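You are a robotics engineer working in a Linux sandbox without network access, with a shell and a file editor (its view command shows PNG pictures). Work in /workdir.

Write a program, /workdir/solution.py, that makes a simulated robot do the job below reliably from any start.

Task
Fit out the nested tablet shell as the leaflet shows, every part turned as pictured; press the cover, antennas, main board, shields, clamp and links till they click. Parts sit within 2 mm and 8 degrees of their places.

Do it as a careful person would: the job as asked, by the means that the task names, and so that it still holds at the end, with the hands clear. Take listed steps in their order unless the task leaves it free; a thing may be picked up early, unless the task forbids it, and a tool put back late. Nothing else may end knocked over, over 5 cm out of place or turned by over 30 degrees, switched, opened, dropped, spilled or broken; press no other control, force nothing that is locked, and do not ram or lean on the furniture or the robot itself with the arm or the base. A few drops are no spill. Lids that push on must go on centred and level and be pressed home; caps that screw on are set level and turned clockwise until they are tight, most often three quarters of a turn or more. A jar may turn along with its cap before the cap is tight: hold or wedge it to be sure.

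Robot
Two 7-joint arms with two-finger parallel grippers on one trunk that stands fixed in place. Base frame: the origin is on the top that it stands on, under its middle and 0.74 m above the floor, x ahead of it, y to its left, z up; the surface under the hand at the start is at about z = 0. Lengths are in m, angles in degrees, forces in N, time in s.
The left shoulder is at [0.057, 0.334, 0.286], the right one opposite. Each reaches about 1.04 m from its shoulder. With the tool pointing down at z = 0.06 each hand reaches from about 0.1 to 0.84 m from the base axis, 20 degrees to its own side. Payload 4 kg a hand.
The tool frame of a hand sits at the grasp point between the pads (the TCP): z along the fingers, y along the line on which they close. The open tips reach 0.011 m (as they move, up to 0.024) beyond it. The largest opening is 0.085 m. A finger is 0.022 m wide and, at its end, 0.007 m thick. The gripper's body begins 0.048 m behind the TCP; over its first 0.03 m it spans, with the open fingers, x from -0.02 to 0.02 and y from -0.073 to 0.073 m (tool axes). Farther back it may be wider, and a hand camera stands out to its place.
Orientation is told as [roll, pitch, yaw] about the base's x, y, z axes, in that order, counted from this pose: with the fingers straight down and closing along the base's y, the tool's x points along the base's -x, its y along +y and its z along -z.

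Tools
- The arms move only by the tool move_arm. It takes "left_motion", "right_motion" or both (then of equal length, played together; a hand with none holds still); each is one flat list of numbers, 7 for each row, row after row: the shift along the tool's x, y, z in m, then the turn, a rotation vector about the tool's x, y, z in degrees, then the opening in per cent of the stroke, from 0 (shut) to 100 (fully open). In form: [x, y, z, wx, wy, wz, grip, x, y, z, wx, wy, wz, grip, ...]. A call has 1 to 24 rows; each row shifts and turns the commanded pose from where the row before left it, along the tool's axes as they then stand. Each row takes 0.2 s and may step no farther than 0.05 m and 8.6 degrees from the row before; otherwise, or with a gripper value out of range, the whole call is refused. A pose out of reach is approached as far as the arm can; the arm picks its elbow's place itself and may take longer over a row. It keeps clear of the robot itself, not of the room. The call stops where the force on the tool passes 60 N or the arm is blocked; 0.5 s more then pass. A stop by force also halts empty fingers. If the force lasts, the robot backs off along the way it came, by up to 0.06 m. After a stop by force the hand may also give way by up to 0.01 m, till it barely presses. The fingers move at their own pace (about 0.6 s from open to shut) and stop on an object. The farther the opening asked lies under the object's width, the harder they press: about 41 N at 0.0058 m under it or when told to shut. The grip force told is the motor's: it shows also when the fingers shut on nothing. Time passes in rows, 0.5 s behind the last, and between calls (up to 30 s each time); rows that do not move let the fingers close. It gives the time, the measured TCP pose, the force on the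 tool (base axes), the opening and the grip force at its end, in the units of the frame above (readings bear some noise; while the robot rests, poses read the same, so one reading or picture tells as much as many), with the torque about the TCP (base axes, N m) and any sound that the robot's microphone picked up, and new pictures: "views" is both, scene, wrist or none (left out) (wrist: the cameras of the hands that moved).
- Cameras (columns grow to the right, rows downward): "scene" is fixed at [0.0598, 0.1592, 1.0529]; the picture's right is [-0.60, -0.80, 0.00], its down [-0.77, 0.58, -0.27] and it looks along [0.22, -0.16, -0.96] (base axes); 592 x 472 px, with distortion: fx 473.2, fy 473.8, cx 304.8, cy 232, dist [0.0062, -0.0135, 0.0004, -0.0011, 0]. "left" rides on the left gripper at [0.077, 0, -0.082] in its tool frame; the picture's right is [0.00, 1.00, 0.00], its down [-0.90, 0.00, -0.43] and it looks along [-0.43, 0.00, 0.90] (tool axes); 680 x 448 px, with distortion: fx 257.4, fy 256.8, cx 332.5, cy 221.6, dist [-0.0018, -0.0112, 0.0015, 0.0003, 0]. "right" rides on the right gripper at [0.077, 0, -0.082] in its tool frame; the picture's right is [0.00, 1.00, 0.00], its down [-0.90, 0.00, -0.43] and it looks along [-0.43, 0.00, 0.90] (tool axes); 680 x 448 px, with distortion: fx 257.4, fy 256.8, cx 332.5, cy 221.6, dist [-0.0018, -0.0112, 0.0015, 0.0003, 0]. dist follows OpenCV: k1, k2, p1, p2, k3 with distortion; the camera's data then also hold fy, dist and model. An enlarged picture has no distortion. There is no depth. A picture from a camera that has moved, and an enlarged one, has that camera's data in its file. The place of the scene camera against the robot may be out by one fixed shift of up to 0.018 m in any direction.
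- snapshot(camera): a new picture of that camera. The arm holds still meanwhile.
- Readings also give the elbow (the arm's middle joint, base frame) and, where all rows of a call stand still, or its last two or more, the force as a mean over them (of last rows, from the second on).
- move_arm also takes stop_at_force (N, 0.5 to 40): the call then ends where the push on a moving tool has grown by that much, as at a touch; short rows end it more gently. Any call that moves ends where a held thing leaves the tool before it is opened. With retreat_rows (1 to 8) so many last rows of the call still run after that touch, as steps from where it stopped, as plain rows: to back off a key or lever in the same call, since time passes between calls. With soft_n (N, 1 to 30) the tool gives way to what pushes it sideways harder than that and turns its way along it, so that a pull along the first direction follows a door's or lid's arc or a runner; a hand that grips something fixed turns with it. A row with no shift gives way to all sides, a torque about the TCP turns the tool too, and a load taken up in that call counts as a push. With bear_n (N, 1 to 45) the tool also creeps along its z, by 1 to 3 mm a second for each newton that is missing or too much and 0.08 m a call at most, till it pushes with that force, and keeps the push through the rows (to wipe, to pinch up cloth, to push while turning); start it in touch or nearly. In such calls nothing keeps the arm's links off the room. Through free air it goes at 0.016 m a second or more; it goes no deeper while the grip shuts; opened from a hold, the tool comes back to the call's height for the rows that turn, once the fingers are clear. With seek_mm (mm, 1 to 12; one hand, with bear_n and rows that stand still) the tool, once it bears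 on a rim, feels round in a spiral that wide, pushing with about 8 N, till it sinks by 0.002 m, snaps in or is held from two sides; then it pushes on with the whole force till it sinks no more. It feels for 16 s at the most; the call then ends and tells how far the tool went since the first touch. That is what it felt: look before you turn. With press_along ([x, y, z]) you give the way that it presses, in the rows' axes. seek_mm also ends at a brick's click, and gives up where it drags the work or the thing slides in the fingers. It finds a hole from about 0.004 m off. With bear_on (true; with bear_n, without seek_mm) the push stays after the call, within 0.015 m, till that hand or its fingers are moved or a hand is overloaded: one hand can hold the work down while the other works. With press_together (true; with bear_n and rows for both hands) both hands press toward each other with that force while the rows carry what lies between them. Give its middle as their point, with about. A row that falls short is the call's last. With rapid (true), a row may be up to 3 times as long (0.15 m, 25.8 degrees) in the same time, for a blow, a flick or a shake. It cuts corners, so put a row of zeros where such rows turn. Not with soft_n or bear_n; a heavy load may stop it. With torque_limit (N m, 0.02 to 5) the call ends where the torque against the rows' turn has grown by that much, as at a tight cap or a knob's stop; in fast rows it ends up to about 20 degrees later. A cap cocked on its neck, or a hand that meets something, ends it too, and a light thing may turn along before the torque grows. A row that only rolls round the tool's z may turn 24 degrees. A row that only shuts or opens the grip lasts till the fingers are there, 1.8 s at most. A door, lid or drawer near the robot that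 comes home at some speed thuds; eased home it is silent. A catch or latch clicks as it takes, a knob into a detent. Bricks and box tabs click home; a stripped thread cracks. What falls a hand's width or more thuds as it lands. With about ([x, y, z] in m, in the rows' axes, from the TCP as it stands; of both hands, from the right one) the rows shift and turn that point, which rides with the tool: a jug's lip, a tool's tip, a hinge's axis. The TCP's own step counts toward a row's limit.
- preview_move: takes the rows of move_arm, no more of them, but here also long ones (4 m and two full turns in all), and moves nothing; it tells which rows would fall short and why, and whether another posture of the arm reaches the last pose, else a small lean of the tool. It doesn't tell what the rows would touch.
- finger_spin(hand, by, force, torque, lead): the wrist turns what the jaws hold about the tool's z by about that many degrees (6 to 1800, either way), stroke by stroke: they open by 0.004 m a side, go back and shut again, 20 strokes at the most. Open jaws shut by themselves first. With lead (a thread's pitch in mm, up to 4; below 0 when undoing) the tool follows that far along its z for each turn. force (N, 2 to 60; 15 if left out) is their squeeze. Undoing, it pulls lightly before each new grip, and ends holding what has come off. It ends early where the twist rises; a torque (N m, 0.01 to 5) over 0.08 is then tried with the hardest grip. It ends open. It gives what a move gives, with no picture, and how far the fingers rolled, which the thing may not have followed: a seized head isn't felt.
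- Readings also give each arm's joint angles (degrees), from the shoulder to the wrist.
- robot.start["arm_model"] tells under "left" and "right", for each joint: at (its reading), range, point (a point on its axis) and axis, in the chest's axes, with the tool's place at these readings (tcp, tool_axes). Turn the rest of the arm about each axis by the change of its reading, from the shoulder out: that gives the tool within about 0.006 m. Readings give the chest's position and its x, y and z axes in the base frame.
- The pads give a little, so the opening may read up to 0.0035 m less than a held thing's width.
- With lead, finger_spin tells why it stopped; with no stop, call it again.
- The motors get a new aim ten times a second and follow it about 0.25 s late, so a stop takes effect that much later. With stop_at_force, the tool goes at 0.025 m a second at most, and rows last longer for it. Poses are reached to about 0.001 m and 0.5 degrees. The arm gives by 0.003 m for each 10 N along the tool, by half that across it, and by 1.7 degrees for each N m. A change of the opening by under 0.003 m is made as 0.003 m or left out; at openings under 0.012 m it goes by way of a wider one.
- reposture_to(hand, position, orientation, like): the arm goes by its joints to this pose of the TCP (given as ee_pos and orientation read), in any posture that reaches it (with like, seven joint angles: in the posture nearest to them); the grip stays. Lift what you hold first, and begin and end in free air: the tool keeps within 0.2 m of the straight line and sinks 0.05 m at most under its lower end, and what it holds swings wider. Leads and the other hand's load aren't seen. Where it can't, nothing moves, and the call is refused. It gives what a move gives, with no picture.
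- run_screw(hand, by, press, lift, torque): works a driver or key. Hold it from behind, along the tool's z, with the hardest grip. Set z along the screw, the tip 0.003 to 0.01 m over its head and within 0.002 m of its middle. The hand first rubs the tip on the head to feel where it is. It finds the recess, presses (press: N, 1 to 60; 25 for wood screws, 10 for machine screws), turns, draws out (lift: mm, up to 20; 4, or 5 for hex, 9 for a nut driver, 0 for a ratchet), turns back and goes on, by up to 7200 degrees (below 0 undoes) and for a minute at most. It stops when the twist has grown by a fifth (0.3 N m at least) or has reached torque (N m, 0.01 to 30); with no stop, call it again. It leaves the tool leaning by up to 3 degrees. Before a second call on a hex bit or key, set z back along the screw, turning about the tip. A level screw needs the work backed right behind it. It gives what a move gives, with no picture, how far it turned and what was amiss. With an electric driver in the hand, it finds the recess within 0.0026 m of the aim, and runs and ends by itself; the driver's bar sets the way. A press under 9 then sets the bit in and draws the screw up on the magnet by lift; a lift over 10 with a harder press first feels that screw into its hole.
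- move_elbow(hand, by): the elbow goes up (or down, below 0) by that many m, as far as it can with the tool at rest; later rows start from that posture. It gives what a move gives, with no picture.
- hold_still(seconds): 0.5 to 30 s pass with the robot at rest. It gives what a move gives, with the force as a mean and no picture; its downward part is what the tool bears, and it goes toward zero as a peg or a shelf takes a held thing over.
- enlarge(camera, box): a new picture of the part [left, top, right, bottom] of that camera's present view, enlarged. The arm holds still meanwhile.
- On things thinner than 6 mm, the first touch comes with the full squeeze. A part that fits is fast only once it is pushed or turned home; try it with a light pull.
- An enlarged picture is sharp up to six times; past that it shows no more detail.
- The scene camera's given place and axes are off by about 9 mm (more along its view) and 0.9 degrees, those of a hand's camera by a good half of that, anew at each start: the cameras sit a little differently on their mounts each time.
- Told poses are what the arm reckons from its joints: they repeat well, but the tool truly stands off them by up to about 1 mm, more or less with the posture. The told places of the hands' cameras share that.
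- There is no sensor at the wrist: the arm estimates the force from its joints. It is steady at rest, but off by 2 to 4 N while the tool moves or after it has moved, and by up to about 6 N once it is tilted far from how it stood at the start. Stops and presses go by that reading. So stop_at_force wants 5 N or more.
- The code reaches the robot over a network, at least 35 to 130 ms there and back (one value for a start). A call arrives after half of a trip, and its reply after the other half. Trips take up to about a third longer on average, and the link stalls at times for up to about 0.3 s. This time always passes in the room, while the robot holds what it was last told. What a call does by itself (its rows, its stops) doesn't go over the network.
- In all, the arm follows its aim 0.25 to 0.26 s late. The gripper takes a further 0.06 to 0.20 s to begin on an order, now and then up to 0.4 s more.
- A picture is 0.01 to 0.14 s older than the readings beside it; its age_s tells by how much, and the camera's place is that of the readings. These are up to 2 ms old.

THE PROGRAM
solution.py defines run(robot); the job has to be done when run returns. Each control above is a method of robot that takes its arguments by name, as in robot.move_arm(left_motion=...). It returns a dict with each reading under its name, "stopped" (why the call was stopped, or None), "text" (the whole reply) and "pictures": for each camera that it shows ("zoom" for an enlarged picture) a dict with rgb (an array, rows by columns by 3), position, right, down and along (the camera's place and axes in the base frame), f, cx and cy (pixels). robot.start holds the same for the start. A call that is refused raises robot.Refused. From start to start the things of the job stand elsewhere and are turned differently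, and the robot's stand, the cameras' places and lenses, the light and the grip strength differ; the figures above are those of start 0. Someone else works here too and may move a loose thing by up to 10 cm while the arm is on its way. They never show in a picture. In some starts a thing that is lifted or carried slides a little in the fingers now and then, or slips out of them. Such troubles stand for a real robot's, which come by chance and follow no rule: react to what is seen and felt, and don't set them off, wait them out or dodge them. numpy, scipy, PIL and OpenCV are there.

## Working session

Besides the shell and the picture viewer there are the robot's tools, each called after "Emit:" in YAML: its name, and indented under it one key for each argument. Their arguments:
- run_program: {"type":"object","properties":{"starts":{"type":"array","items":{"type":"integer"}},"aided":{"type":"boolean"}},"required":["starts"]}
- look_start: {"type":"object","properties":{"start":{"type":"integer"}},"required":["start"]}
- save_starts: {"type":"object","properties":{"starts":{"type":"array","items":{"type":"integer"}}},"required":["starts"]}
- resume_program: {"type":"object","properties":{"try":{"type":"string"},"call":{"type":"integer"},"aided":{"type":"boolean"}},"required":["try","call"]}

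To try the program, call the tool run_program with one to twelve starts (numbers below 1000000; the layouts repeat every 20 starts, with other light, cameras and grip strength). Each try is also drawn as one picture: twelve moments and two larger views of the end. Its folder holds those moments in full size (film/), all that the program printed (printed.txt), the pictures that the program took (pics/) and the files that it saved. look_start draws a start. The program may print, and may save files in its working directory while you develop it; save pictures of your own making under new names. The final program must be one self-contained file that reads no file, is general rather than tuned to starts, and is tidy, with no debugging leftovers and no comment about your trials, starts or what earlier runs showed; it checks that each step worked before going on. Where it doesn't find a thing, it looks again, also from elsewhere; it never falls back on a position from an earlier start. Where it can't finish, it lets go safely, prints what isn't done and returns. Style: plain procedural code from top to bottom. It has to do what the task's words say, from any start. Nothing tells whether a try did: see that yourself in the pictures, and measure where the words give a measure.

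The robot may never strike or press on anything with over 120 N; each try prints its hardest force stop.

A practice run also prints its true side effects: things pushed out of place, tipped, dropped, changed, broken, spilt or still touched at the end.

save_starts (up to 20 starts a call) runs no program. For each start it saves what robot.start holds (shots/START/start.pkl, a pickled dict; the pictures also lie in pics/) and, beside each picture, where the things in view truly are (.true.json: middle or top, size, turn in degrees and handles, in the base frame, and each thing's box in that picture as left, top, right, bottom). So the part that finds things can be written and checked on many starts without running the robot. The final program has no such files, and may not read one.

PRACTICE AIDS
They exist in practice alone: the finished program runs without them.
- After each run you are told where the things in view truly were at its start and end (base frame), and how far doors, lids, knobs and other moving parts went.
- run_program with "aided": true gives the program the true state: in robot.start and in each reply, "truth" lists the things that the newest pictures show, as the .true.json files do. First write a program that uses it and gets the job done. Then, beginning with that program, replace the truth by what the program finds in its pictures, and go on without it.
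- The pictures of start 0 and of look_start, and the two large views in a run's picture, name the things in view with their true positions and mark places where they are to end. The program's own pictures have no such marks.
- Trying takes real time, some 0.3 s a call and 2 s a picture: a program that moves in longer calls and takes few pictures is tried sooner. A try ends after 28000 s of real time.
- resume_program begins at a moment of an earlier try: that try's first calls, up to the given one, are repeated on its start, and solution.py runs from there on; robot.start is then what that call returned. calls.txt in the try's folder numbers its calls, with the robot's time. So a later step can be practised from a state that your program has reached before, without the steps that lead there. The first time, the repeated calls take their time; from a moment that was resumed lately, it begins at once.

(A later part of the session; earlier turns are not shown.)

```bash
cd /workdir && cat src/b_shell.py src/c_parts.py
```

```text
# ---------------------------------------------------------------- the shell

FLOOR = 13.5
BOSSES = np.array([(-22, -67), (12, -67), (72, -66), (110, -64), (-111, -30), (-111, 30),
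                   (20, 67), (72, 66), (110, 64)], float)
BOSSES = np.column_stack([BOSSES, np.full(len(BOSSES), 2.75)])


def spot_rectangle(grey, grid, half, bands, step):
    """Where a rectangle fits a plan picture best, and how well; 'bands' tells how bright it is up to how far out."""
    reach = np.hypot(*half) + max(bands)
    points = plan_grid(reach, reach, np.linalg.norm(grid[0, 1] - grid[0, 0]))
    best = (0.0, None)
    for yaw in np.arange(-180, 0, step):
        band = np.digitize((np.abs(points @ turn("z", yaw))[..., :2] - half).max(-1), list(bands))
        pattern = np.float32([*bands.values(), 0])[band]
        fit = cv2.matchTemplate(np.float32(grey), pattern, cv2.TM_CCOEFF_NORMED, mask=np.float32(band < len(bands)))
        fit[~np.isfinite(fit) | (fit > 1)] = 0
        row, column = np.add(np.unravel_index(fit.argmax(), fit.shape), len(points) // 2)
        if fit.max() > best[0]:
            best = (fit.max(), level_frame(*grid[row, column], yaw))
    return best


def spot_nest(view):
    """The rough frame of the nest, a light rim round a dark shell, up to half a turn."""
    grid = plan_grid(350, 650, 2.0) + [*view.camera.origin[:2], FLOOR]
    colours, inside = sample(view, grid)
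    grey = np.where(inside, colours.min(-1), np.median(colours[inside]))
    fit, nest = spot_rectangle(grey, grid, (118, 73), {0: 0.0, 14: 1.0, 24: 0.1}, 3.0)
    if fit < 0.5:
        raise Trouble("the nest does not show")
    return nest


def peak_offset(before, at, after):
    return 0.5 * (before - after) / np.minimum(before - 2 * at + after, -1e-9)


def find_bosses(view, shell, search):
    """The shell's brass inserts that show in the view: their numbers and the rays to them."""
    pitch, half = 0.15, 18
    radius = np.linalg.norm(plan_grid(half * pitch, half * pitch, pitch), axis=-1)
    ring = cv2.GaussianBlur(((radius > 0.7) & (radius < 1.65)).astype(np.float32), (0, 0), 1.5)
    numbers, rays = [], []
    for number, boss in enumerate(BOSSES):
        grid = outward(shell, boss + plan_grid(search + half * pitch, search + half * pitch, pitch))
        colours, inside = sample(view, grid)
        brass = colours[..., 0] - colours[..., 2] + 0.3 * colours.mean(-1)
        fit = cv2.matchTemplate(brass, ring, cv2.TM_CCOEFF_NORMED)
        fit *= cv2.erode(inside.astype(np.uint8), np.ones(ring.shape, np.uint8))[half:-half, half:-half]
        row, column = np.unravel_index(fit.argmax(), fit.shape)
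        if fit[row, column] > 0.78 and 0 < min(row, column) and max(row, column) < len(fit) - 1:
            fine = [peak_offset(*fit[row, column - 1:column + 2]), peak_offset(*fit[row - 1:row + 2, column]), 0]
            ray = inward(view.camera, grid[row + half, column + half] + shell.axes @ fine * pitch)
            numbers.append(number)
            rays.append(ray[:2] / ray[2])
    return np.array(numbers, int), np.reshape(rays, (-1, 2))


def boss_misses(camera, shell, numbers, rays):
    """How far, in mm across the line of sight, the inserts lie from the rays to them."""
    seen = inward(camera, outward(shell, BOSSES[numbers]))
    return seen[:, :2] - rays * seen[:, 2:]


def adjust_camera(hand, sightings):
    """Fits the camera's true seat on the hand and the shell's frame to all sightings of the inserts."""
    def unpack(values):
        mount_error = Frame(values[:3], small_turn(values[3:6]))
        shell = level_frame(*(hand.shell.origin + [*values[6:8], 0]), yaw_of(hand.shell) + values[8])
        return mount_error, shell, values[9:].reshape(-1, 6)

    def misses(values):
        mount_error, shell, arm_errors = unpack(values)
        found = []
        for (told, numbers, rays), error in zip(sightings, arm_errors):
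            camera = compose(told, mount_error)
            camera = Frame(camera.origin + error[:3], small_turn(error[3:]) @ camera.axes)
            found.append(boss_misses(camera, shell, numbers, rays).ravel() / 0.05)
        priors = [values[:3] / 6, values[3:6] / 0.6, (arm_errors / [0.3, 0.3, 0.2, 0.06, 0.06, 0.03]).ravel()]
        return np.concatenate(found + priors)

    solution = least_squares(misses, np.zeros(9 + 6 * len(sightings)), loss="soft_l1", f_scale=2.0)
    hand.mount_error, hand.shell, _ = unpack(solution.x)
    return 0.05 * np.median(np.abs(solution.fun[:sum(rays.size for _, _, rays in sightings)]))


def calibrate(hand, shell):
    """Looks at the shell from several sides, to learn where it and this hand's camera truly are."""
    hand.shell, sightings = shell, []
    for angle, height in ((0, 170), (45, 220), (90, 210), (135, 220), (180, 170), (225, 220), (270, 210), (315, 220)):
        if len(sightings) == 5:
            break
        try:
            yaw = yaw_of(shell) % 180 - 90 + hand.side * angle
            go_to_look(hand, viewpoints(hand, hand.shell.origin, yaw, height, turns=[0]))
        except OutOfSight:
            continue
        view = close_view(hand, outward(hand.shell, corners(130, 85)))
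        options = [hand.shell]
        if not sightings:
            options.append(compose(hand.shell, level_frame(0, 0, 0, 180)))
        results = [find_bosses(view, option, 13.0) for option in options]
        best = int(np.argmax([len(numbers) for numbers, _ in results]))
        if len(results[best][0]) >= (4 if sightings else 6):
            hand.shell = options[best]
            sightings.append((view.told, *results[best]))
            miss = adjust_camera(hand, sightings)
    if len(sightings) < 3 or miss > 0.15:
        raise Trouble(f"the {hand.name} camera does not see the shell well enough")


def feel_floor(hand):
    """Touches the shell's floor with the shut fingers, which tells their true height."""
    for spot in ((19, 31, 0), (19, -31, 0), (-73, 0, 0)):
        for angle in (90, 180):
            above = Pose(outward(hand.shell, spot) + UP * (TIP_REACH[0] + 4), yaw_of(hand.shell) + angle * hand.side)
            if can_follow(hand, [above]):
                hand.opening = 0.0
                travel(hand, above, 90.0)
                move(hand, raised(above, -6.5), step=1.5)
                hand.tip_error = hand.tool.origin[2] + 0.1 - FLOOR - TIP_REACH[0]
                move(hand, raised(above, 30))
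                if abs(hand.tip_error) > 1.8:
                    raise Trouble("the shell's floor is not where the camera sees it")
                return
    raise Trouble(f"the {hand.name} hand does not reach the shell")


def find_shell(hands):
    """Looks down from several places until the nest shows, and fits both arms to the shell in it."""
    for x, y in ((400, 100), (400, -100), (400, 300), (400, -300), (460, 150), (360, -100)):
        hand = hands[0] if y > 0 else hands[1]
        pose = Pose(np.array([x, y, 340.0]), 0.0, 15.0)
        pose = pose._replace(yaw=hand.side * max(0, hand.side * bearing(hand, pose) + 35))
        try:
            take_turn(hand, hands)
            if not can_follow(hand, [pose]):
                continue
            travel(hand, pose, 250.0)
            shell = spot_nest(wide_view(hand))
            for each in sorted(hands, key=lambda each: each.parked):
                take_turn(each, hands)
                calibrate(each, shell)
                feel_floor(each)
                shell = each.shell
            return
        except Trouble as trouble:
            print(f"{trouble}; looking from elsewhere")
            for each in hands:
                each.shell = None
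    raise Trouble("the shell is nowhere to be seen")

# ---------------------------------------------------------------- what the parts look like

# A mark is a block or disc of one colour, in the axes that its part has when fitted, with z = 0 at the part's foot.
Mark = namedtuple("Mark", "x y half_x half_y bottom top colour round")
# The first mark of a kind is its body. 'period' is the least turn after which it looks the same, 'skirt' is how far
# its foot hangs down round the stand that it lies on, 'handle' is where to grip it if the body is too thin,
# 'ribbon' tells that one dangles from it, and 'slant' is the shift and turn of the marks against its frame.
Kind = namedtuple("Kind", "name size period marks skirt handle ribbon slant", defaults=[0.0, None, False, (0,) * 6])

MAT, TABLE, SHELL_GREY = (150, 160, 172), (60, 90, 80), (62, 62, 70)
BLACK, STEEL, WHITE, CREAM = (48, 47, 46), (180, 175, 172), (215, 210, 208), (215, 205, 180)
BEIGE, GOLD, ORANGE, RED = (170, 157, 132), (175, 150, 85), (195, 105, 50), (180, 52, 50)


def block(x, y, length, width, bottom, top, colour):
    return Mark(x, y, length / 2, width / 2, bottom, top, colour, False)


def patch(x, y, length, width, height, colour):
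    return block(x, y, length, width, height, height, colour)


def disc(x, y, diameter, bottom, top, colour):
    return Mark(x, y, diameter / 2, diameter / 2, bottom, top, colour, True)


def shield(name, width, colour):
    holes = [disc(x, y * (width / 2 - 4), 1.2, 3, 3, BLACK) for x in (-10, 10) for y in (-1, 1)]
    return Kind(name, (28, width, 3), 180, (block(0, 0, 28, width, 0, 3, colour), *holes), skirt=2.0)


CHARGING_BOARD = Kind("charging board", (25, 44, 3), 360, (
    block(0, 0, 25, 44, 0, 1.4, (40, 38, 36)), block(5.5, 17.9, 12.6, 6.4, 1.4, 2.6, BEIGE),
    block(-7.2, 14.4, 8.4, 13, 1.4, 2.6, STEEL), block(-2.3, 0.2, 7, 14.4, 1.4, 2.6, STEEL),
    block(-8.5, -14.5, 6.2, 13, 1.4, 2.6, BEIGE), block(6.8, -18, 9.8, 6.4, 1.4, 2.6, STEEL),
    block(9.1, 0, 7.6, 8.6, 1.4, 3, STEEL), block(-9.1, 0, 3.6, 12.5, 1.4, 2.4, CREAM),
    disc(8.3, 11.5, 5.5, 1.4, 1.4, BEIGE), disc(8.3, -11.5, 5.5, 1.4, 1.4, BEIGE), disc(-1.1, -18.1, 4.6, 1.4, 2, STEEL)),
    ribbon=True)
COVER = Kind("port cover", (12, 30, 5), 180, (
    block(0, 0, 12, 30, 0, 5, (215, 205, 192)), disc(0, 12, 2.6, 5, 5, STEEL), disc(0, -12, 2.6, 5, 5, STEEL)))
SPEAKER = Kind("speaker", (20, 30, 6), 180, (
    block(0, 0, 19.7, 29.7, 0.8, 5.2, BLACK), block(0, 0, 15, 23, 5.5, 6, STEEL), patch(0, 0, 10.6, 18.4, 6, (58, 60, 68)),
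    patch(0, 0, 6, 14, 6, STEEL)))
MOTOR = Kind("motor", (12, 12, 5), 0, (disc(0, 0, 12, 0, 5, STEEL), disc(0, 0, 8.8, 5, 5, RED)))
JACK = Kind("headphone jack", (14, 12, 6), 360, (
    block(0, 0, 14, 12, 0, 6, (70, 155, 80)), patch(0, 2.45, 5.2, 7.1, 6, BLACK),
    *[patch(x, -4.3, 2.6, 2.8, 6, GOLD) for x in (-4.6, 0, 4.6)]))
KEYS = Kind("volume keys", (24, 12, 6), 360, (
    block(0, -1.7, 24, 8.6, 0, 6, ORANGE), *[block(x, 4.3, 10.8, 3.4, 1, 5, STEEL) for x in (-5.9, 5.9)]))
FRONT_CAMERA = Kind("front camera", (12, 12, 6), 90, (
    block(0, 0, 12, 12, 0, 4.5, BLACK), disc(0, 0, 7.8, 6, 6, STEEL), disc(0, 0, 3.9, 6, 6, (35, 65, 150))))
REAR_CAMERA = Kind("rear camera", (14, 14, 6), 90, (
    block(0, 0, 14, 14, 0, 5.5, (200, 155, 50)), patch(0, 0, 8, 8, 6, (225, 200, 125))))
ANTENNA = Kind("antenna", (26, 14, 5), 180, (
    block(0, 0, 26, 14, 0, 5, (62, 100, 175)), *[patch(x, 0, 1.3, 9.3, 5, GOLD) for x in (-9, -4.5, 0, 4.5, 9)],
    *[patch(x, y, 4.5, 1.3, 5, GOLD) for x, y in ((-6.75, 4), (-2.25, -4), (2.25, 4), (6.75, -4))]))
MAIN_BOARD = Kind("main board", (50, 88, 4), 360, (
    block(0, 0, 50, 88, 0, 1.6, (35, 100, 55)), block(-17, 0, 16, 14, 1.6, 4, STEEL),
    block(21.5, 0, 7, 14, 1.6, 4, CREAM), block(20, 33, 5.2, 8.2, 1.6, 2.5, CREAM),
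    block(20, -33, 5.2, 8.2, 1.6, 2.5, CREAM), patch(-3, 24, 26, 24, 3.5, STEEL), patch(-3, 24, 23.3, 21.3, 3.5, BLACK),
    patch(-3, -22, 26, 16, 3.5, STEEL), patch(-3, -22, 23.3, 13.3, 3.5, BLACK)),
    handle=block(0, 0, 50, 14, 0, 2.2, STEEL))
LARGE_SHIELD = shield("large shield", 26, (205, 202, 198))
SMALL_SHIELD = shield("small shield", 18, (200, 112, 55))
CLAMP = Kind("ribbon clamp", (10, 24, 6), 180, (
    block(0, 0, 10, 24, 0, 6, (210, 180, 45)), disc(0, 9, 2.6, 6, 6, STEEL), disc(0, -9, 2.6, 6, 6, STEEL)))
CELL = Kind("battery cell", (90, 44, 4), 360, (
    block(0, 0, 89.6, 43.6, 0, 4, (170, 168, 168)), block(-40.1, 0, 9.4, 43.6, 0, 4, (205, 140, 35)),
    patch(4.55, 0, 74.2, 38.3, 4, WHITE), patch(4.55, -4.7, 74.2, 1.45, 4, (55, 90, 160))))
LINK = Kind("battery link", (39, 12, 4), 360, (
    block(0, 0, 39, 12, 2, 4, RED), block(-15, 0, 9, 12, 0, 4, BLACK), patch(15.3, 0, 5.6, 9.1, 4, STEEL)),
    skirt=1.0)


def postures(kind):
    """A part as it looks upright and, if it is small enough to tumble, upside down and on its side.
    Lying so, it is a plain block, with its long side along y."""
    (short, long), height, body = sorted(kind.size[:2]), kind.size[2], kind.marks[0]
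    thickness = body.top - body.bottom
    found = [kind]
    if len(kind.marks) == 1 or long > 40:
        return found
    levels = (height - body.top, height - body.bottom) if thickness >= 4 else (0, height)
    underside = block(0, 0, short, long, *levels, BLACK if kind is REAR_CAMERA else body.colour)._replace(round=body.round)
    found.append(Kind(kind.name, (short, long, height), min(kind.period, 180), (underside,)))
    if thickness >= 4:
        found.append(Kind(kind.name, (thickness, long, short), 180, (block(0, 0, thickness, long, 0, short, body.colour),)))
    if kind is KEYS:
        buttons = [block(0, y, 4.6, 10.8, 8.4, short, STEEL) for y in (-5.9, 5.9)]
        found.append(found[-1]._replace(marks=(block(0, 0, thickness, long, 0, 8.4, ORANGE), *buttons)))
    return found


def turn_from(kind, frame, goal):
    """The least turn after which a part at one frame looks as it would at the other."""
    return wrap(yaw_of(relative(frame, goal)), kind.period) if kind.period else 0.0


def aligned(kind, frame, model):
    """Of the frames at which a part looks the same as at this one, the one that is turned most like the model."""
    return nudged(frame, [0, 0, 0, 0, 0, yaw_of(relative(frame, model)) + turn_from(kind, model, frame)])


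def topmost_marks(kind, points):
    """The number of the mark that shows at each point from above, or -1 beside the part."""
    numbers = np.full(points.shape[:-1], -1)
    for number, mark in enumerate(kind.marks):
        x, y = np.abs(points[..., 0] - mark.x) / mark.half_x, np.abs(points[..., 1] - mark.y) / mark.half_y
        numbers[(np.hypot(x, y) if mark.round else np.maximum(x, y)) < 1] = number
    return numbers


def paint(kind, points, ground):
    return np.array([mark.colour for mark in kind.marks] + [ground], np.float32)[topmost_marks(kind, points)]


def rim_of(mark, spacing):
    """Points along a mark's outline and the outward directions there."""
    if mark.round:
        angles = np.linspace(0, 2 * np.pi, max(8, int(6.3 * mark.half_x / spacing)), endpoint=False)
        normals = np.column_stack([np.cos(angles), np.sin(angles)])
        return [mark.x, mark.y] + normals * mark.half_x, normals
    points, normals, half = [], [], np.array([mark.half_x, mark.half_y])
    for normal in np.array([(1.0, 0), (-1, 0), (0, 1), (0, -1)]):
        span = half @ np.abs(normal[::-1]) - 0.5
        count = round(2 * span / spacing)
        for along in (np.arange(count) + 0.5) / max(count, 1) * 2 * span - span:
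            points.append([mark.x, mark.y] + normal * half + normal[::-1] * along)
            normals.append(normal)
    return np.array(points), np.array(normals)


@lru_cache(maxsize=None)
def edges_of(kind):
    """Where the colour changes: points at the edges' tops, outward directions, and how far the sides go down."""
    found = []
    for number, mark in enumerate(kind.marks):
        points, normals = rim_of(mark, max(0.7, max(kind.size) / 40))
        inner, outer = (points + normals * step for step in (-0.2, 0.2))
        shows = (topmost_marks(kind, inner) == number) & (topmost_marks(kind, outer) < number)
        shows &= np.any(paint(kind, inner, MAT) != paint(kind, outer, MAT), axis=-1)
        beside = np.array([other.top for other in kind.marks] + [0])[topmost_marks(kind, outer)]
        depths = mark.top - np.clip(beside, mark.bottom, mark.top)
        found += [(*point, mark.top, *normal, 0, depth)
                  for point, normal, depth in zip(points[shows], normals[shows], depths[shows])]
    found, slant = np.array(found), nudged(ORIGIN, kind.slant)
    return outward(slant, found[:, :3]), found[:, 3:6] @ slant.axes.T, found[:, 6]


# ---------------------------------------------------------------- finding parts in pictures

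def tones(colours):
    """Brightness and two hues, such that more or less light only shifts the first."""
    red, green, blue = np.moveaxis(np.log(colours + 20), -1, 0)
    return np.stack([(red + green + blue) / 6, red - blue, green - (red + blue) / 2], -1).astype(np.float32)


def spot_parts(view, kind, middle, half, ground, count):
    """The likeliest rough frames of a part, with their scores, in a square round the middle frame and in its plane."""
    pitch = np.clip(max(kind.size) / 30, 0.8, 2.0)
    grid = plan_grid(half + max(kind.size), half + max(kind.size), pitch / 2)[:-1, :-1]
    colours, inside = sample(view, outward(middle, grid + UP * kind.size[2]))
    colours[~inside] = np.median(colours[inside], axis=0) if inside.any() else 0
    picture = tones(cv2.resize(colours, None, fx=0.5, fy=0.5, interpolation=cv2.INTER_AREA))
    radius = np.hypot(*kind.size[:2]) / 2 + 4
    yaws = np.arange(0, kind.period or 1, 6.0 if max(kind.size) > 35 else 10.0)
    fits = []
    for yaw in yaws:
        points = plan_grid(radius, radius, pitch) @ turn("z", yaw)
        pattern = tones(cv2.GaussianBlur(paint(kind, points, ground), (0, 0), 0.7))
        mask = np.all(np.abs(points[..., :2]) < np.array(kind.size[:2]) / 2 + 3.5, -1).astype(np.float32)
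        pattern = (pattern - pattern[mask > 0].mean(0)) * mask[..., None]
        spread = cv2.filter2D((picture ** 2).sum(-1), -1, mask) - (cv2.filter2D(picture, -1, mask) ** 2).sum(-1) / mask.sum()
        match = sum(cv2.filter2D(picture[..., n], -1, pattern[..., n]) for n in range(3))
        fits.append(2 * match / (np.maximum(spread, 0) + (pattern ** 2).sum()))
    best, which, places = np.max(fits, axis=0), np.argmax(fits, axis=0), grid[::2, ::2] + [pitch / 4, pitch / 4, 0]
    best[np.abs(places).max(-1) > half] = -1
    found = []
    for _ in range(count):
        at = np.unravel_index(best.argmax(), best.shape)
        found.append((best[at], compose(middle, level_frame(*places[at], yaws[which[at]]))))
        best[np.linalg.norm(places - places[at], axis=-1) < min(kind.size[:2])] = -1
    return found


def edge_profiles(view, kind, frame, offsets):
    """How sharply, beyond the grain, the colour changes across each edge of the part, and how each edge shifts as it moves."""
    points, normals, depths = edges_of(kind)
    eye = inward(frame, view.camera.origin)
    side_shows = np.sum((eye - points) * normals, -1) > 0
    points = points - np.outer(depths * side_shows, UP)
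    colours, inside = sample(view, outward(frame, points[:, None] + offsets[:, None] * normals[:, None]))
    step = offsets[1] - offsets[0]
    blur = max(0.12, 0.8 * np.linalg.norm(eye) / view.focal[0])
    slope = gaussian_filter1d(np.log(colours + 20), blur / step, axis=1, order=1) * 2.5 * blur / step
    rays = points - eye
    facing = normals - np.outer(np.sum(rays * normals, -1) / rays[:, 2], UP)
    strength, seen = np.linalg.norm(slope, axis=-1) * inside, inside[:, len(offsets) // 2]
    grain = min(2 * np.percentile(strength, 25), 0.07)
    return np.maximum(strength - grain, 0)[seen], np.hstack([facing, np.radians(np.cross(points, facing))])[seen]


def slide_onto_edges(view, kind, frame, shift, angle):
    """Tries all shifts and turns of the part in its own plane, up to these sizes, and gives the best."""
    step, radius = 0.1, np.hypot(*kind.size[:2]) / 2
    count = int((1.5 * shift + np.radians(angle) * radius) / step) + 6
    strength, rates = edge_profiles(view, kind, frame, np.arange(-count, count + 1) * step)
    if not len(strength):
        return frame
    strength = maximum_filter1d(strength / (strength + 0.15), 3, axis=1)
    shifts = np.arange(-shift, shift + 0.01, 0.25)
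    turns = np.linspace(-angle, angle, 2 * int(np.radians(angle) * radius / 0.3) + 3) if kind.period else [0.0]
    tries = np.stack(np.meshgrid(shifts, shifts, turns), -1).reshape(-1, 3)
    scores = sum(row[np.rint(tries @ rate[[0, 1, 5]] / step).astype(int) + count] for row, rate in zip(strength, rates))
    x, y, yaw = tries[np.argmax(scores)]
    return nudged(frame, [x, y, 0, 0, 0, yaw])


def settle_on_edges(views, kind, frame, freedom):
    """Fits the frame to the nearest edges, as far as 'freedom' lets it shift and turn; also gives the share that fit."""
    offsets = np.linspace(-1.5, 1.5, 61)
    freedom = np.array(freedom, float) * [1, 1, 1, 1, 1, kind.period > 0] + 1e-3
    total = np.zeros(6)
    for width in (0.45, 0.35, 0.25, 0.25):
        strength, rates = map(np.concatenate, zip(*[edge_profiles(view, kind, frame, offsets) for view in views]))
        peaks = (strength >= maximum_filter1d(strength, 3, axis=1)) & (strength > 0.04)
        worth = peaks * strength / (strength + 0.15) * np.exp(-0.5 * (offsets / width) ** 2)
        misses, weights = offsets[worth.argmax(1)], worth.max(1, initial=0) / 0.3 ** 2
        change = np.linalg.solve(rates.T * weights @ rates + np.diag(freedom ** -2),
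                                 rates.T @ (weights * misses) - total * freedom ** -2)
        frame, total = nudged(frame, change), total + change
    fitting = np.sum((weights > 0) & (np.abs(misses) < 0.26))
    return frame, fitting / max(len(misses), 0.6 * len(views) * len(edges_of(kind)[0]))


def fit_part(view, kind, guess, shift, angle):
    """The part's frame near a guess in the same plane, and the share of its edges that the picture bears out."""
    frame = slide_onto_edges(view, kind, guess, shift, angle)
    frame = slide_onto_edges(view, kind, frame, 1.0, 2.0)
    return settle_on_edges([view], kind, frame, (2, 2, 0, 0, 0, 3))


def either_way(kind, frame):
    """The frame, and those turns of it in which the part has much the same outline and yet looks different."""
    step = 90 if np.ptp(kind.size[:2]) < 3 else 180
    return [nudged(frame, [0, 0, 0, 0, 0, yaw]) for yaw in range(0, kind.period or 1, step)]


def edge_support(view, kind, frame, facing=None):
    """How strongly the picture shows edges just where the part would have them: all, or those that face one way."""
    offsets = np.linspace(-1.0, 1.0, 21)
    strength, rates = edge_profiles(view, kind, frame, offsets)
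    if facing is not None:
        strength = strength[rates[:, :2] @ facing > 0.7]
    worth = strength / (strength + 0.1) * np.exp(-0.5 * (offsets / 0.35) ** 2)
    return worth.max(1).sum() / max(len(worth), 1)


def vagueness(views, kind, frame):
    """By how much pictures fail to show what tells a part from its likes: the marks on it or, if it is plain, all its sides."""
    if len(kind.marks) == 1:
        sides = [[edge_support(view, kind, frame, facing) for facing in ((1, 0), (-1, 0), (0, 1), (0, -1))] for view in views]
        return max(0.6 - np.min(sides, axis=1).mean(), 0)
    contrast = np.ptp(tones(np.array([mark.colour for mark in kind.marks])), axis=0).max()
    marks = max(edge_support(view, kind._replace(marks=kind.marks[1:]), frame) for view in views)
    return max(min(0.35 + contrast, 0.62) - marks, 0)


def colour_miss(view, kind, frame):
    """How far the part's colours lie from those in the picture, whatever the light; marks too fine to show don't count."""
    points = plan_grid(kind.size[0] / 2, kind.size[1] / 2, max(kind.size) / 60).reshape(1, -1, 3)
    numbers = topmost_marks(kind, points)
    points[..., 2] = np.array([mark.top for mark in kind.marks])[numbers]
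    colours, inside = sample(view, outward(frame, points))
    pixel = np.linalg.norm(frame.origin - view.camera.origin) / view.focal[0]
    shown = {}
    for number, mark in enumerate(kind.marks):
        if np.sum(inside & (numbers == number)) > 20 and min(mark.half_x, mark.half_y) > 2 * pixel:
            shown.setdefault(mark.colour, []).extend(colours[inside & (numbers == number)])
    if not shown:
        return np.inf
    lit = np.minimum(np.geomspace(0.3, 2.2, 21)[:, None, None] * list(shown), 255)
    misses = tones(np.array([np.median(seen, axis=0) for seen in shown.values()])) - tones(lit)
    return np.linalg.norm(misses, axis=-1).mean(-1).min()
```

```bash
cd /workdir && cat src/d_plan.py
```

```text
# ---------------------------------------------------------------- the leaflet's steps

# A part's place in the shell's frame, the height of the brackets round it, the hand's yaw
# against it (0 closes the fingers across the shell) and, if it clicks, where along it to press.
Seat = namedtuple("Seat", "kind x y level brackets closing press yaw", defaults=[None, 0])

SEATS = [
    Seat(CHARGING_BOARD, 102.5, 0, 0, 2.5, 0),
    Seat(COVER, 108.5, 0, 2.0, 0, 0, press=-2),
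    Seat(SPEAKER, 90, 53, 0, 2.5, 90),
    Seat(SPEAKER, 90, -53, 0, 2.5, 90),
    Seat(MOTOR, 48, -62, 0, 2.5, 90),
    Seat(JACK, 48, 63, 0, 2.5, 90),
    Seat(KEYS, -16, 63, 0, 2.5, 90),
    Seat(FRONT_CAMERA, -96, -59, 0, 2.5, 90),
    Seat(REAR_CAMERA, -96, 59, 0, 2.5, 90),
    Seat(ANTENNA, -62, 59, 0, 2.5, 90, press=0),
    Seat(ANTENNA, -62, -59, 0, 2.5, 90, press=0),
    Seat(MAIN_BOARD, -73, 0, 1.5, 4.0, 90, press=0),
    Seat(LARGE_SHIELD, -76, 24, 2.7, 0, 0, press=0),
    Seat(SMALL_SHIELD, -76, -22, 2.7, 0, 0, press=0),
    Seat(CLAMP, -37, 0, 0.3, 2.5, 0, press=0),
    Seat(CELL, 19, 31, 0, 2.5, 0),
    Seat(CELL, 19, -31, 0, 2.5, 0),
    Seat(LINK, -38, 33, 3.0, 0, 0, press=-5),
    Seat(LINK, -38, -33, 3.0, 0, 0, press=-5),
]


def frame_of(seat):
    return level_frame(seat.x, seat.y, seat.level, seat.yaw)


# ---------------------------------------------------------------- planning, in the shell's frame

# How a part is held: the hand's yaw against it and its lean, the fingertips' middle in the part's
# frame, the part's width there, and how far above its goal the fingers have to let it go.
Grip = namedtuple("Grip", "yaw lean tips width drop")
# One carry of a part by one hand.
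Carry = namedtuple("Carry", "cost hand kind start goal grip")

TABLE_LEVEL, MAT_LEVEL, STAND_LEVEL = -FLOOR, 5 - FLOOR, 13 - FLOOR
PLATE_LEVEL, STOP_LEVEL, RIM_LEVEL = -2.0, 5.0, 8.0
BENCH_HALF, MAT_HALF, NEST_HALF, INNER_HALF = np.array([(600, 300), (121, 117), (133, 88), (115.4, 70.4)])
RELIEF_PITCH = 0.5
FINGER_WIDTH, FINGER_THICKNESS, PLAY = 22.0, 7.0, 6.0
# From so far above its tip on, a finger has a narrower back that makes it thicker.
BACK_HEIGHT, BACK_WIDTH, BACK_THICKNESS = 6.5, 15.0, 13.5
SHUT_TIPS = np.vstack([*plan_grid(FINGER_WIDTH / 2 + 1, FINGER_THICKNESS + 1, 1.0),
                       *plan_grid(BACK_WIDTH / 2, BACK_THICKNESS, 1.0) + UP * BACK_HEIGHT])
SAFE_BITE, DEEP_BITE = 3.4, 4.0
LEANS = (0, -10, 10, -15, 15, -20, 20, -25, 25, -30, -35)
TURNING_LEAN = 66.0
RESTING_COST = 4.0
BAYS = [seat for seat in SEATS if seat.kind is CELL]


def shell_relief(fitted):
    """A map of how high the nest with its stops, the shell and the parts already in it stand over the shell's floor."""
    points = plan_grid(*NEST_HALF, RELIEF_PITCH)
    spread = np.abs(points[..., :2])
    outside, at_stops = (spread - INNER_HALF).max(-1), (spread.min(-1) < 13) | np.all(spread > [91, 46], -1)
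    relief = np.select([outside <= 0, outside < 3.5, at_stops & (outside < 12)], [0.0, RIM_LEVEL, STOP_LEVEL], PLATE_LEVEL)
    for boss in BOSSES:
        relief[np.linalg.norm(points[..., :2] - boss[:2], axis=-1) < 3] = boss[2]
    for seat in SEATS:
        local = points - [seat.x, seat.y, 0]
        beyond = np.abs(local[..., :2]) - np.array(seat.kind.size[:2]) / 2
        arm = 5.2 if min(seat.kind.size[:2]) >= 20 else 3.0
        brackets = (beyond.min(-1) > -arm) & (np.abs(beyond.max(-1) - 1.1) < 0.8)
        relief = np.maximum(relief, seat.brackets * brackets)
        if seat in fitted:
            near = beyond.max(-1) < 0.1
            tops = np.array([mark.top for mark in seat.kind.marks] + [0])[topmost_marks(seat.kind, local[near] * 0.99)]
            relief[near] = np.maximum(relief[near], seat.level + tops)
    return relief


def relief_cells(points):
    return np.rint((np.clip(points[..., :2], -BENCH_HALF, BENCH_HALF) + BENCH_HALF) / RELIEF_PITCH).astype(np.int32)


def bench_relief(job, current):
    """The shell's map with the bench round it: the mats, the stands, and on them the parts whose turn has not come."""
    relief = np.pad(shell_relief(job.fitted), np.outer((BENCH_HALF - NEST_HALF)[::-1] / RELIEF_PITCH, [1, 1]).astype(int),
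                    constant_values=TABLE_LEVEL)
    for mat in job.mats:
        cv2.fillConvexPoly(relief, relief_cells(outward(mat, corners(*MAT_HALF + 1))), MAT_LEVEL)
    for seat, stand in job.stands.items():
        length, width, height = seat.kind.size
        if seat in job.fitted or seat is current:
            length, width, height = length - 5, width - 5, 0
        cv2.fillConvexPoly(relief, relief_cells(outward(stand, corners(length / 2, width / 2))), STAND_LEVEL + height)
    return relief


def depth_in_ground(relief, frame, points):
    """How deep points of a frame lie in what is below them."""
    places = outward(frame, points)
    cells = relief_cells(places)
    return relief[cells[..., 1], cells[..., 0]] - places[..., 2]


def finger_points(width):
    """Points all over the lower ends of the fingers, on their way from open to shut on a part of this width."""
    half = FINGER_WIDTH / 2 + 0.8
    rim = [(x, 0) for x in np.linspace(-half, half, 25)] + [(x, z) for x in (-half, half) for z in range(1, 12)]
    points = [(x, y, z) for x, z in rim for y in np.linspace(0.8, FINGER_THICKNESS + PLAY / 2 + 0.5, 11)]
    points += [(x, y, BACK_HEIGHT) for x in np.linspace(-BACK_WIDTH / 2, BACK_WIDTH / 2, 9)
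               for y in np.linspace(FINGER_THICKNESS, BACK_THICKNESS + PLAY / 2, 6)]
    return np.array([(x, side * (width / 2 + y), z) for x, y, z in points for side in (-1, 1)])


def best_grip(kind, start, goal, yaw, lean, relief):
    """Slides the fingers along the part to where they get the deepest hold that fits at both ends; with its cost."""
    body, axes = kind.handle or kind.marks[0], turn("z", yaw)
    length, width = abs([2 * body.half_x, 2 * body.half_y, 0] @ axes[:, 0]), abs(kind.size @ axes[:, 1])
    middle = axes[:, 0] * ([body.x, body.y, 0] @ axes[:, 0])
    needed = min(SAFE_BITE, body.top + 1.2)
    side = np.linspace(-0.5, 0.5, 41) * (2 if body.round else length - 1)
    shifts = np.arange(-round(length / 2 + 8), round(length / 2 + 8) + 0.1, 0.5)
    points = middle + (finger_points(width) @ turn("y", lean).T + np.outer(shifts, [1, 0, 0])[:, None]) @ axes.T
    at_start, at_goal = (depth_in_ground(relief, end, points).max(1) + 0.3 for end in (start, goal))
    along, sine, cosine = side - shifts[:, None], np.sin(np.radians(lean)), np.cos(np.radians(lean))
    outside = (np.abs(along) * cosine - FINGER_WIDTH / 2 + 1) / max(abs(sine), 0.01)
    underside = np.maximum(-along * sine / cosine, np.where(along * sine < 0, 100.0 * (outside > 0), outside))
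    lowest = np.percentile(underside, min(100 * 5 / np.ptp(side), 50), axis=1)
    height = np.maximum(np.clip(at_goal, body.top - lowest - DEEP_BITE, body.top - lowest - needed), at_start)
    bite, drop = body.top - lowest - height, np.maximum(at_goal - height, 0)
    depths = np.clip(body.top - underside - height[:, None], 1e-6, 3)
    off_centre = np.abs(depths @ side / depths.sum(1))
    costs = (0.4 * (DEEP_BITE - bite) + 3 * np.maximum(needed - bite, 0) + 0.5 * drop + off_centre / 12
             + np.abs(shifts) / 100 + 100 * (bite < 0.5) + 100 * (drop > 4.8))
    best = costs.argmin()
    tips = middle + axes[:, 0] * shifts[best] + UP * height[best]
    return costs[best], Grip(yaw, lean, tips, width, drop[best])


def gripping(hand, frame, grip):
    """The pose of the hand that holds a part at this frame of the base."""
    tips = compose(frame, tool_frame(Pose(grip.tips, grip.yaw, grip.lean)))
    return pose_of(tips._replace(origin=outward(tips, [0, 0, -tip_reach(hand, grip.width)])))


def strain(hand, frame, grip):
    """How awkward it is for a hand to hold a part at this frame; without end if it cannot."""
    pose = gripping(hand, compose(hand.shell, frame), grip)
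    if not (within_reach(hand, pose) and abs(pose.roll) < 30 and min(LEANS) - 1 < pose.lean < max(LEANS) + 10):
        return np.inf
    return max(np.linalg.norm(wrist_from_shoulder(hand, pose)) - 620, 0) / 60 + abs(pose.roll) / 10


def carries(hands, kind, frame, goal, closings, relief):
    """The ways in which one hand can carry a part to a goal, cheapest first."""
    found = []
    starts = [compose(frame, level_frame(0, 0, 0, spin)) for spin in range(0, 360, kind.period or 30)]
    for hand in hands:
        for yaw in [closing + flip for closing in closings for flip in (0, 180)]:
            kept = 0
            for lean in LEANS:
                rough = Grip(yaw, lean, np.zeros(3), 20.0, 0.0)
                if kept >= 3 or strain(hand, goal, rough) == np.inf:
                    continue
                ends = [unwound(hand, gripping(hand, compose(hand.shell, end), rough)).yaw for end in (*starts, goal)]
                swings = np.abs(np.array(ends[:-1]) - ends[-1]) / (30 if kind.ribbon else 200)
                swings += np.abs(np.array(ends[:-1]) - hand.pose.yaw) / 1000 + 0.4 * hand.parked
                efforts = swings + [strain(hand, start, rough) for start in starts]
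                kept += efforts.min() < np.inf
                for number in np.argsort(efforts)[:1 if lean else 4]:
                    if efforts[number] < np.inf:
                        cost, grip = best_grip(kind, starts[number], goal, yaw, lean, relief)
                        cost += strain(hand, starts[number], grip) + strain(hand, goal, grip) + swings[number]
                        cost += abs(lean) / 8 + 2 * bool(lean and kind.skirt) + 2 * any(kind.slant)
                        found.append(Carry(cost, hand, kind, starts[number], goal, grip))
    return sorted((carry for carry in found if carry.cost < 50), key=lambda carry: carry.cost)


def resting_places(job, seat, frame, relief):
    """Where a part can be put down, to take it anew: its own stand, and where a battery bay bears all its quarters."""
    kind = seat.kind
    if seat in job.stands and np.linalg.norm(job.stands[seat].origin - frame.origin) > 5:
        yield job.stands[seat]
    outline = plan_grid(kind.size[0] / 2 - 0.5, kind.size[1] / 2 - 0.5, 0.5)
    for bay in () if kind.ribbon else BAYS:
        for yaw in range(0, kind.period or 1, 45):
            ground = depth_in_ground(relief, level_frame(bay.x, bay.y, 0, yaw), outline)
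            borne = outline[(ground > ground.max() - 0.1) & np.all(np.abs(outline[..., :2]) > 2, -1)]
            if len(np.unique(borne[:, :2] > 0, axis=0)) == 4:
                yield level_frame(bay.x, bay.y, ground.max(), yaw)


def bad_omen(carry, failed):
    """The added cost of a carry for being like one in which the fingers did not get hold of the part."""
    between = abs(wrap(yaw_of(carry.start) + carry.grip.yaw - yaw_of(failed.start) - failed.grip.yaw))
    same = between < 20 and carry.hand is failed.hand and carry.grip.lean == failed.grip.lean
    return 2.5 * (abs(wrap(between, 180)) < 20) + 2.0 * same


def slanted(kind, frame, closing, share):
    """A tilted part as fingers meet it that close with only a share of its slope: the block round it, and that block's frame."""
    spin = turn("z", closing)[:, 0] * (1 - share) * pose_of(compose(frame, tool_frame(Pose(ORIGIN.origin, closing)))).roll
    box = np.vstack([corners(kind.size[0] / 2, kind.size[1] / 2, z) for z in (0, kind.marks[0].top)]) @ small_turn(spin).T
    low, high = box.min(0), box.max(0)
    slant = (*-(low + high)[:2] / 2, -low[2], *spin)
    return (kind._replace(size=(*(high - low)[:2], kind.size[2]), period=360, slant=slant),
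            compose(frame, relative(nudged(ORIGIN, slant), ORIGIN)))


def routes(job, seat, kind, frame, closings):
    """First carries that bring a part toward its seat: straight there, or by way of a resting place."""
    hands, relief = job.hands, job.relief
    options = carries(hands, kind, frame, frame_of(seat), {seat.closing} & {*closings}, relief)
    if len(options) < 2 or options[0].cost > RESTING_COST or job.failed:
        for place in resting_places(job, seat, frame, relief):
            onward = carries(hands, seat.kind, place, frame_of(seat), [seat.closing], relief)
            if onward:
                options += [carry._replace(cost=carry.cost + onward[0].cost + RESTING_COST)
                            for carry in carries(hands, kind, frame, place, closings, relief)]
    return options


def plan(job, seat, frame):
    """The ways to set out with a part, best first. One that leans on something may be held slanted, as it lies."""
    closings = [0, 90] if max(seat.kind.size) < 40 else [seat.closing]
    options = routes(job, seat, seat.kind, frame, closings)
    if tilt_of(frame) > 5 and (job.failed or all(carry.cost > RESTING_COST for carry in options)):
        for closing, share in product(closings, (0, 0.5)):
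            options += routes(job, seat, *slanted(seat.kind, frame, closing, share), [closing])
    return sorted(options, key=lambda carry: carry.cost + sum(bad_omen(carry, failed) for failed in job.failed))


def on_table(kind, frame):
    return lowest_level(frame, kind.size) < TABLE_LEVEL + 2


def spot_on_top(kind, frame, relief):
    """A level frame on a part, near its middle, at which shut fingertips touch it and nothing beside it."""
    options = []
    for offset, yaw in product(plan_grid(6, 6, 2.0).reshape(-1, 3), yaw_of(frame) + np.array([0, 90, 45, 135])):
        spot = level_frame(*outward(frame, offset + UP * kind.size[2]), yaw)
        options.append((np.linalg.norm(offset) + 10 * max(depth_in_ground(relief, spot, SHUT_TIPS).max() + 1, 0), spot))
    return min(options, key=lambda option: option[0])[1]


def spot_behind(kind, frame, goal, relief):
    """The level frame on the ground from which shut fingertips push a part to a goal, if they have room there."""
    x, y, _ = goal.origin - frame.origin
    way = level_frame(*frame.origin, np.degrees(np.arctan2(y, x)))
    top = inward(way, outward(frame, plan_grid(kind.size[0] / 2, kind.size[1] / 2, 1.0) + UP * kind.marks[0].top))
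    back, _, height = min(top[np.abs(top[..., 1]) < FINGER_THICKNESS + 1], key=lambda point: point[0])
    spot = nudged(way, [back - FINGER_WIDTH / 2 - 2.5, 0, 0, 0, 0, 0])
    ground = depth_in_ground(relief, spot, SHUT_TIPS).max()
    return nudged(spot, [0, 0, ground, 0, 0, 0]) if ground < height - 0.5 else None


def roomier_place(job, seat, frame):
    """Where a part can be slid to, over level ground, so that the fingers get room round it; not a way that it has resisted."""
    kind, relief = seat.kind, job.relief
    start = at_level(levelled(frame), lowest_level(frame, kind.size))
    foot, surround = (plan_grid(kind.size[0] / 2 + margin, kind.size[1] / 2 + margin, 1.0) for margin in (0, 12))
    grips, options = [Grip(seat.closing + flip, 0, ORIGIN.origin, 20.0, 0.0) for flip in (0, 180)], []
    for direction in range(0, 360, 15):
        in_way = np.sum(depth_in_ground(relief, start, foot) > 1.2)
        for distance in np.arange(2, 20 + 2 * max(kind.size), max(2, max(kind.size) / 12)):
            place = nudged(start, [*turn("z", direction)[:, 0] * distance, 0, 0, 0])
            before, in_way = in_way, np.sum(depth_in_ground(relief, place, foot) > 1.2)
            cost = np.minimum(np.abs(depth_in_ground(relief, place, surround)), 4).mean() + distance / 300
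            cost += min(best_grip(kind, place, frame_of(seat), seat.closing, 0, relief)[0] / 8, 2)
            cost += min(2, *(strain(hand, place, grip) for hand in job.hands for grip in grips))
            cost += 2 * sum(np.linalg.norm(place.origin - goal.origin) < 0.7 * distance for goal in job.slides)
            cost += 4 * (on_table(kind, frame) and not spot_behind(kind, frame, place, relief))
            options.append((cost + 9 * (in_way > before) + 3 * (distance < 7), place))
            if in_way > before:
                break
    return min(options, key=lambda option: option[0])[1]


def turning_grip(shape):
    """The steeply leaning grip that stands a part on its side. Only the fingers' low corners hold the part,
    so far toward one edge that the other edge will come down to the ground with the fingers' other corners."""
    half, tip_edge = shape.size[0] / 2, turn("y", TURNING_LEAN)[:, 0] * FINGER_WIDTH
    corner = np.array([0.8 if shape.marks[0].round else min(half - 1.8, tip_edge[0] - half + 0.5), 0, 0.3])
    return Grip(0, TURNING_LEAN, corner - tip_edge / 2, shape.size[1], 0.0)


def stood_up(shape, frame, grip):
    """Where a part from this frame is once the hand has leaned over by a quarter turn, with its fingers on the ground.
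    A part that is too thin to stand goes on a little, so that it falls the right way."""
    swing = 90 if shape.size[2] > 3 else 99
    axes = frame.axes @ turn("y", -swing)
    tips = frame.origin + UP * np.sin(np.radians(swing - TURNING_LEAN)) * FINGER_WIDTH / 2
    return Frame(tips - axes @ grip.tips, axes)


def turner(hands, shape, place):
    """A hand that can stand up a part which lies at this frame of the shell, if any, and the frame from which it would."""
    grip = turning_grip(shape)
    for hand in sorted(hands, key=lambda each: each.parked):
        park(hand)
    for hand, spin in product(hands, (0, 180)):
        start = compose(hand.shell, nudged(place, [0, 0, 0, 0, 0, spin]))
        flat, upright = (gripping(hand, frame, grip) for frame in (start, stood_up(shape, start, grip)))
        if can_follow(hand, [flat, raised(flat, 20), raised(upright, 20), upright]):
            return hand, start
    return None, None


def turning_seat(job, shape):
    """Where a tumbled part is turned over: in a battery bay, askew toward an arm that can lean there with some to spare."""
    for bay, yaw in product(BAYS[::-1], (-45, 45, -60, 60, -30, 30, -75, 75, -15, 15, 0)):
        seat = Seat(shape, bay.x, bay.y, CELL.size[2] * (bay in job.fitted), 0, 90, yaw=yaw)
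        if all(turner(job.hands, shape, frame_of(seat._replace(yaw=yaw + off)))[0] for off in (-5, 5)):
            return seat
    raise Trouble(f"there is no place to turn the {shape.name} over")
```

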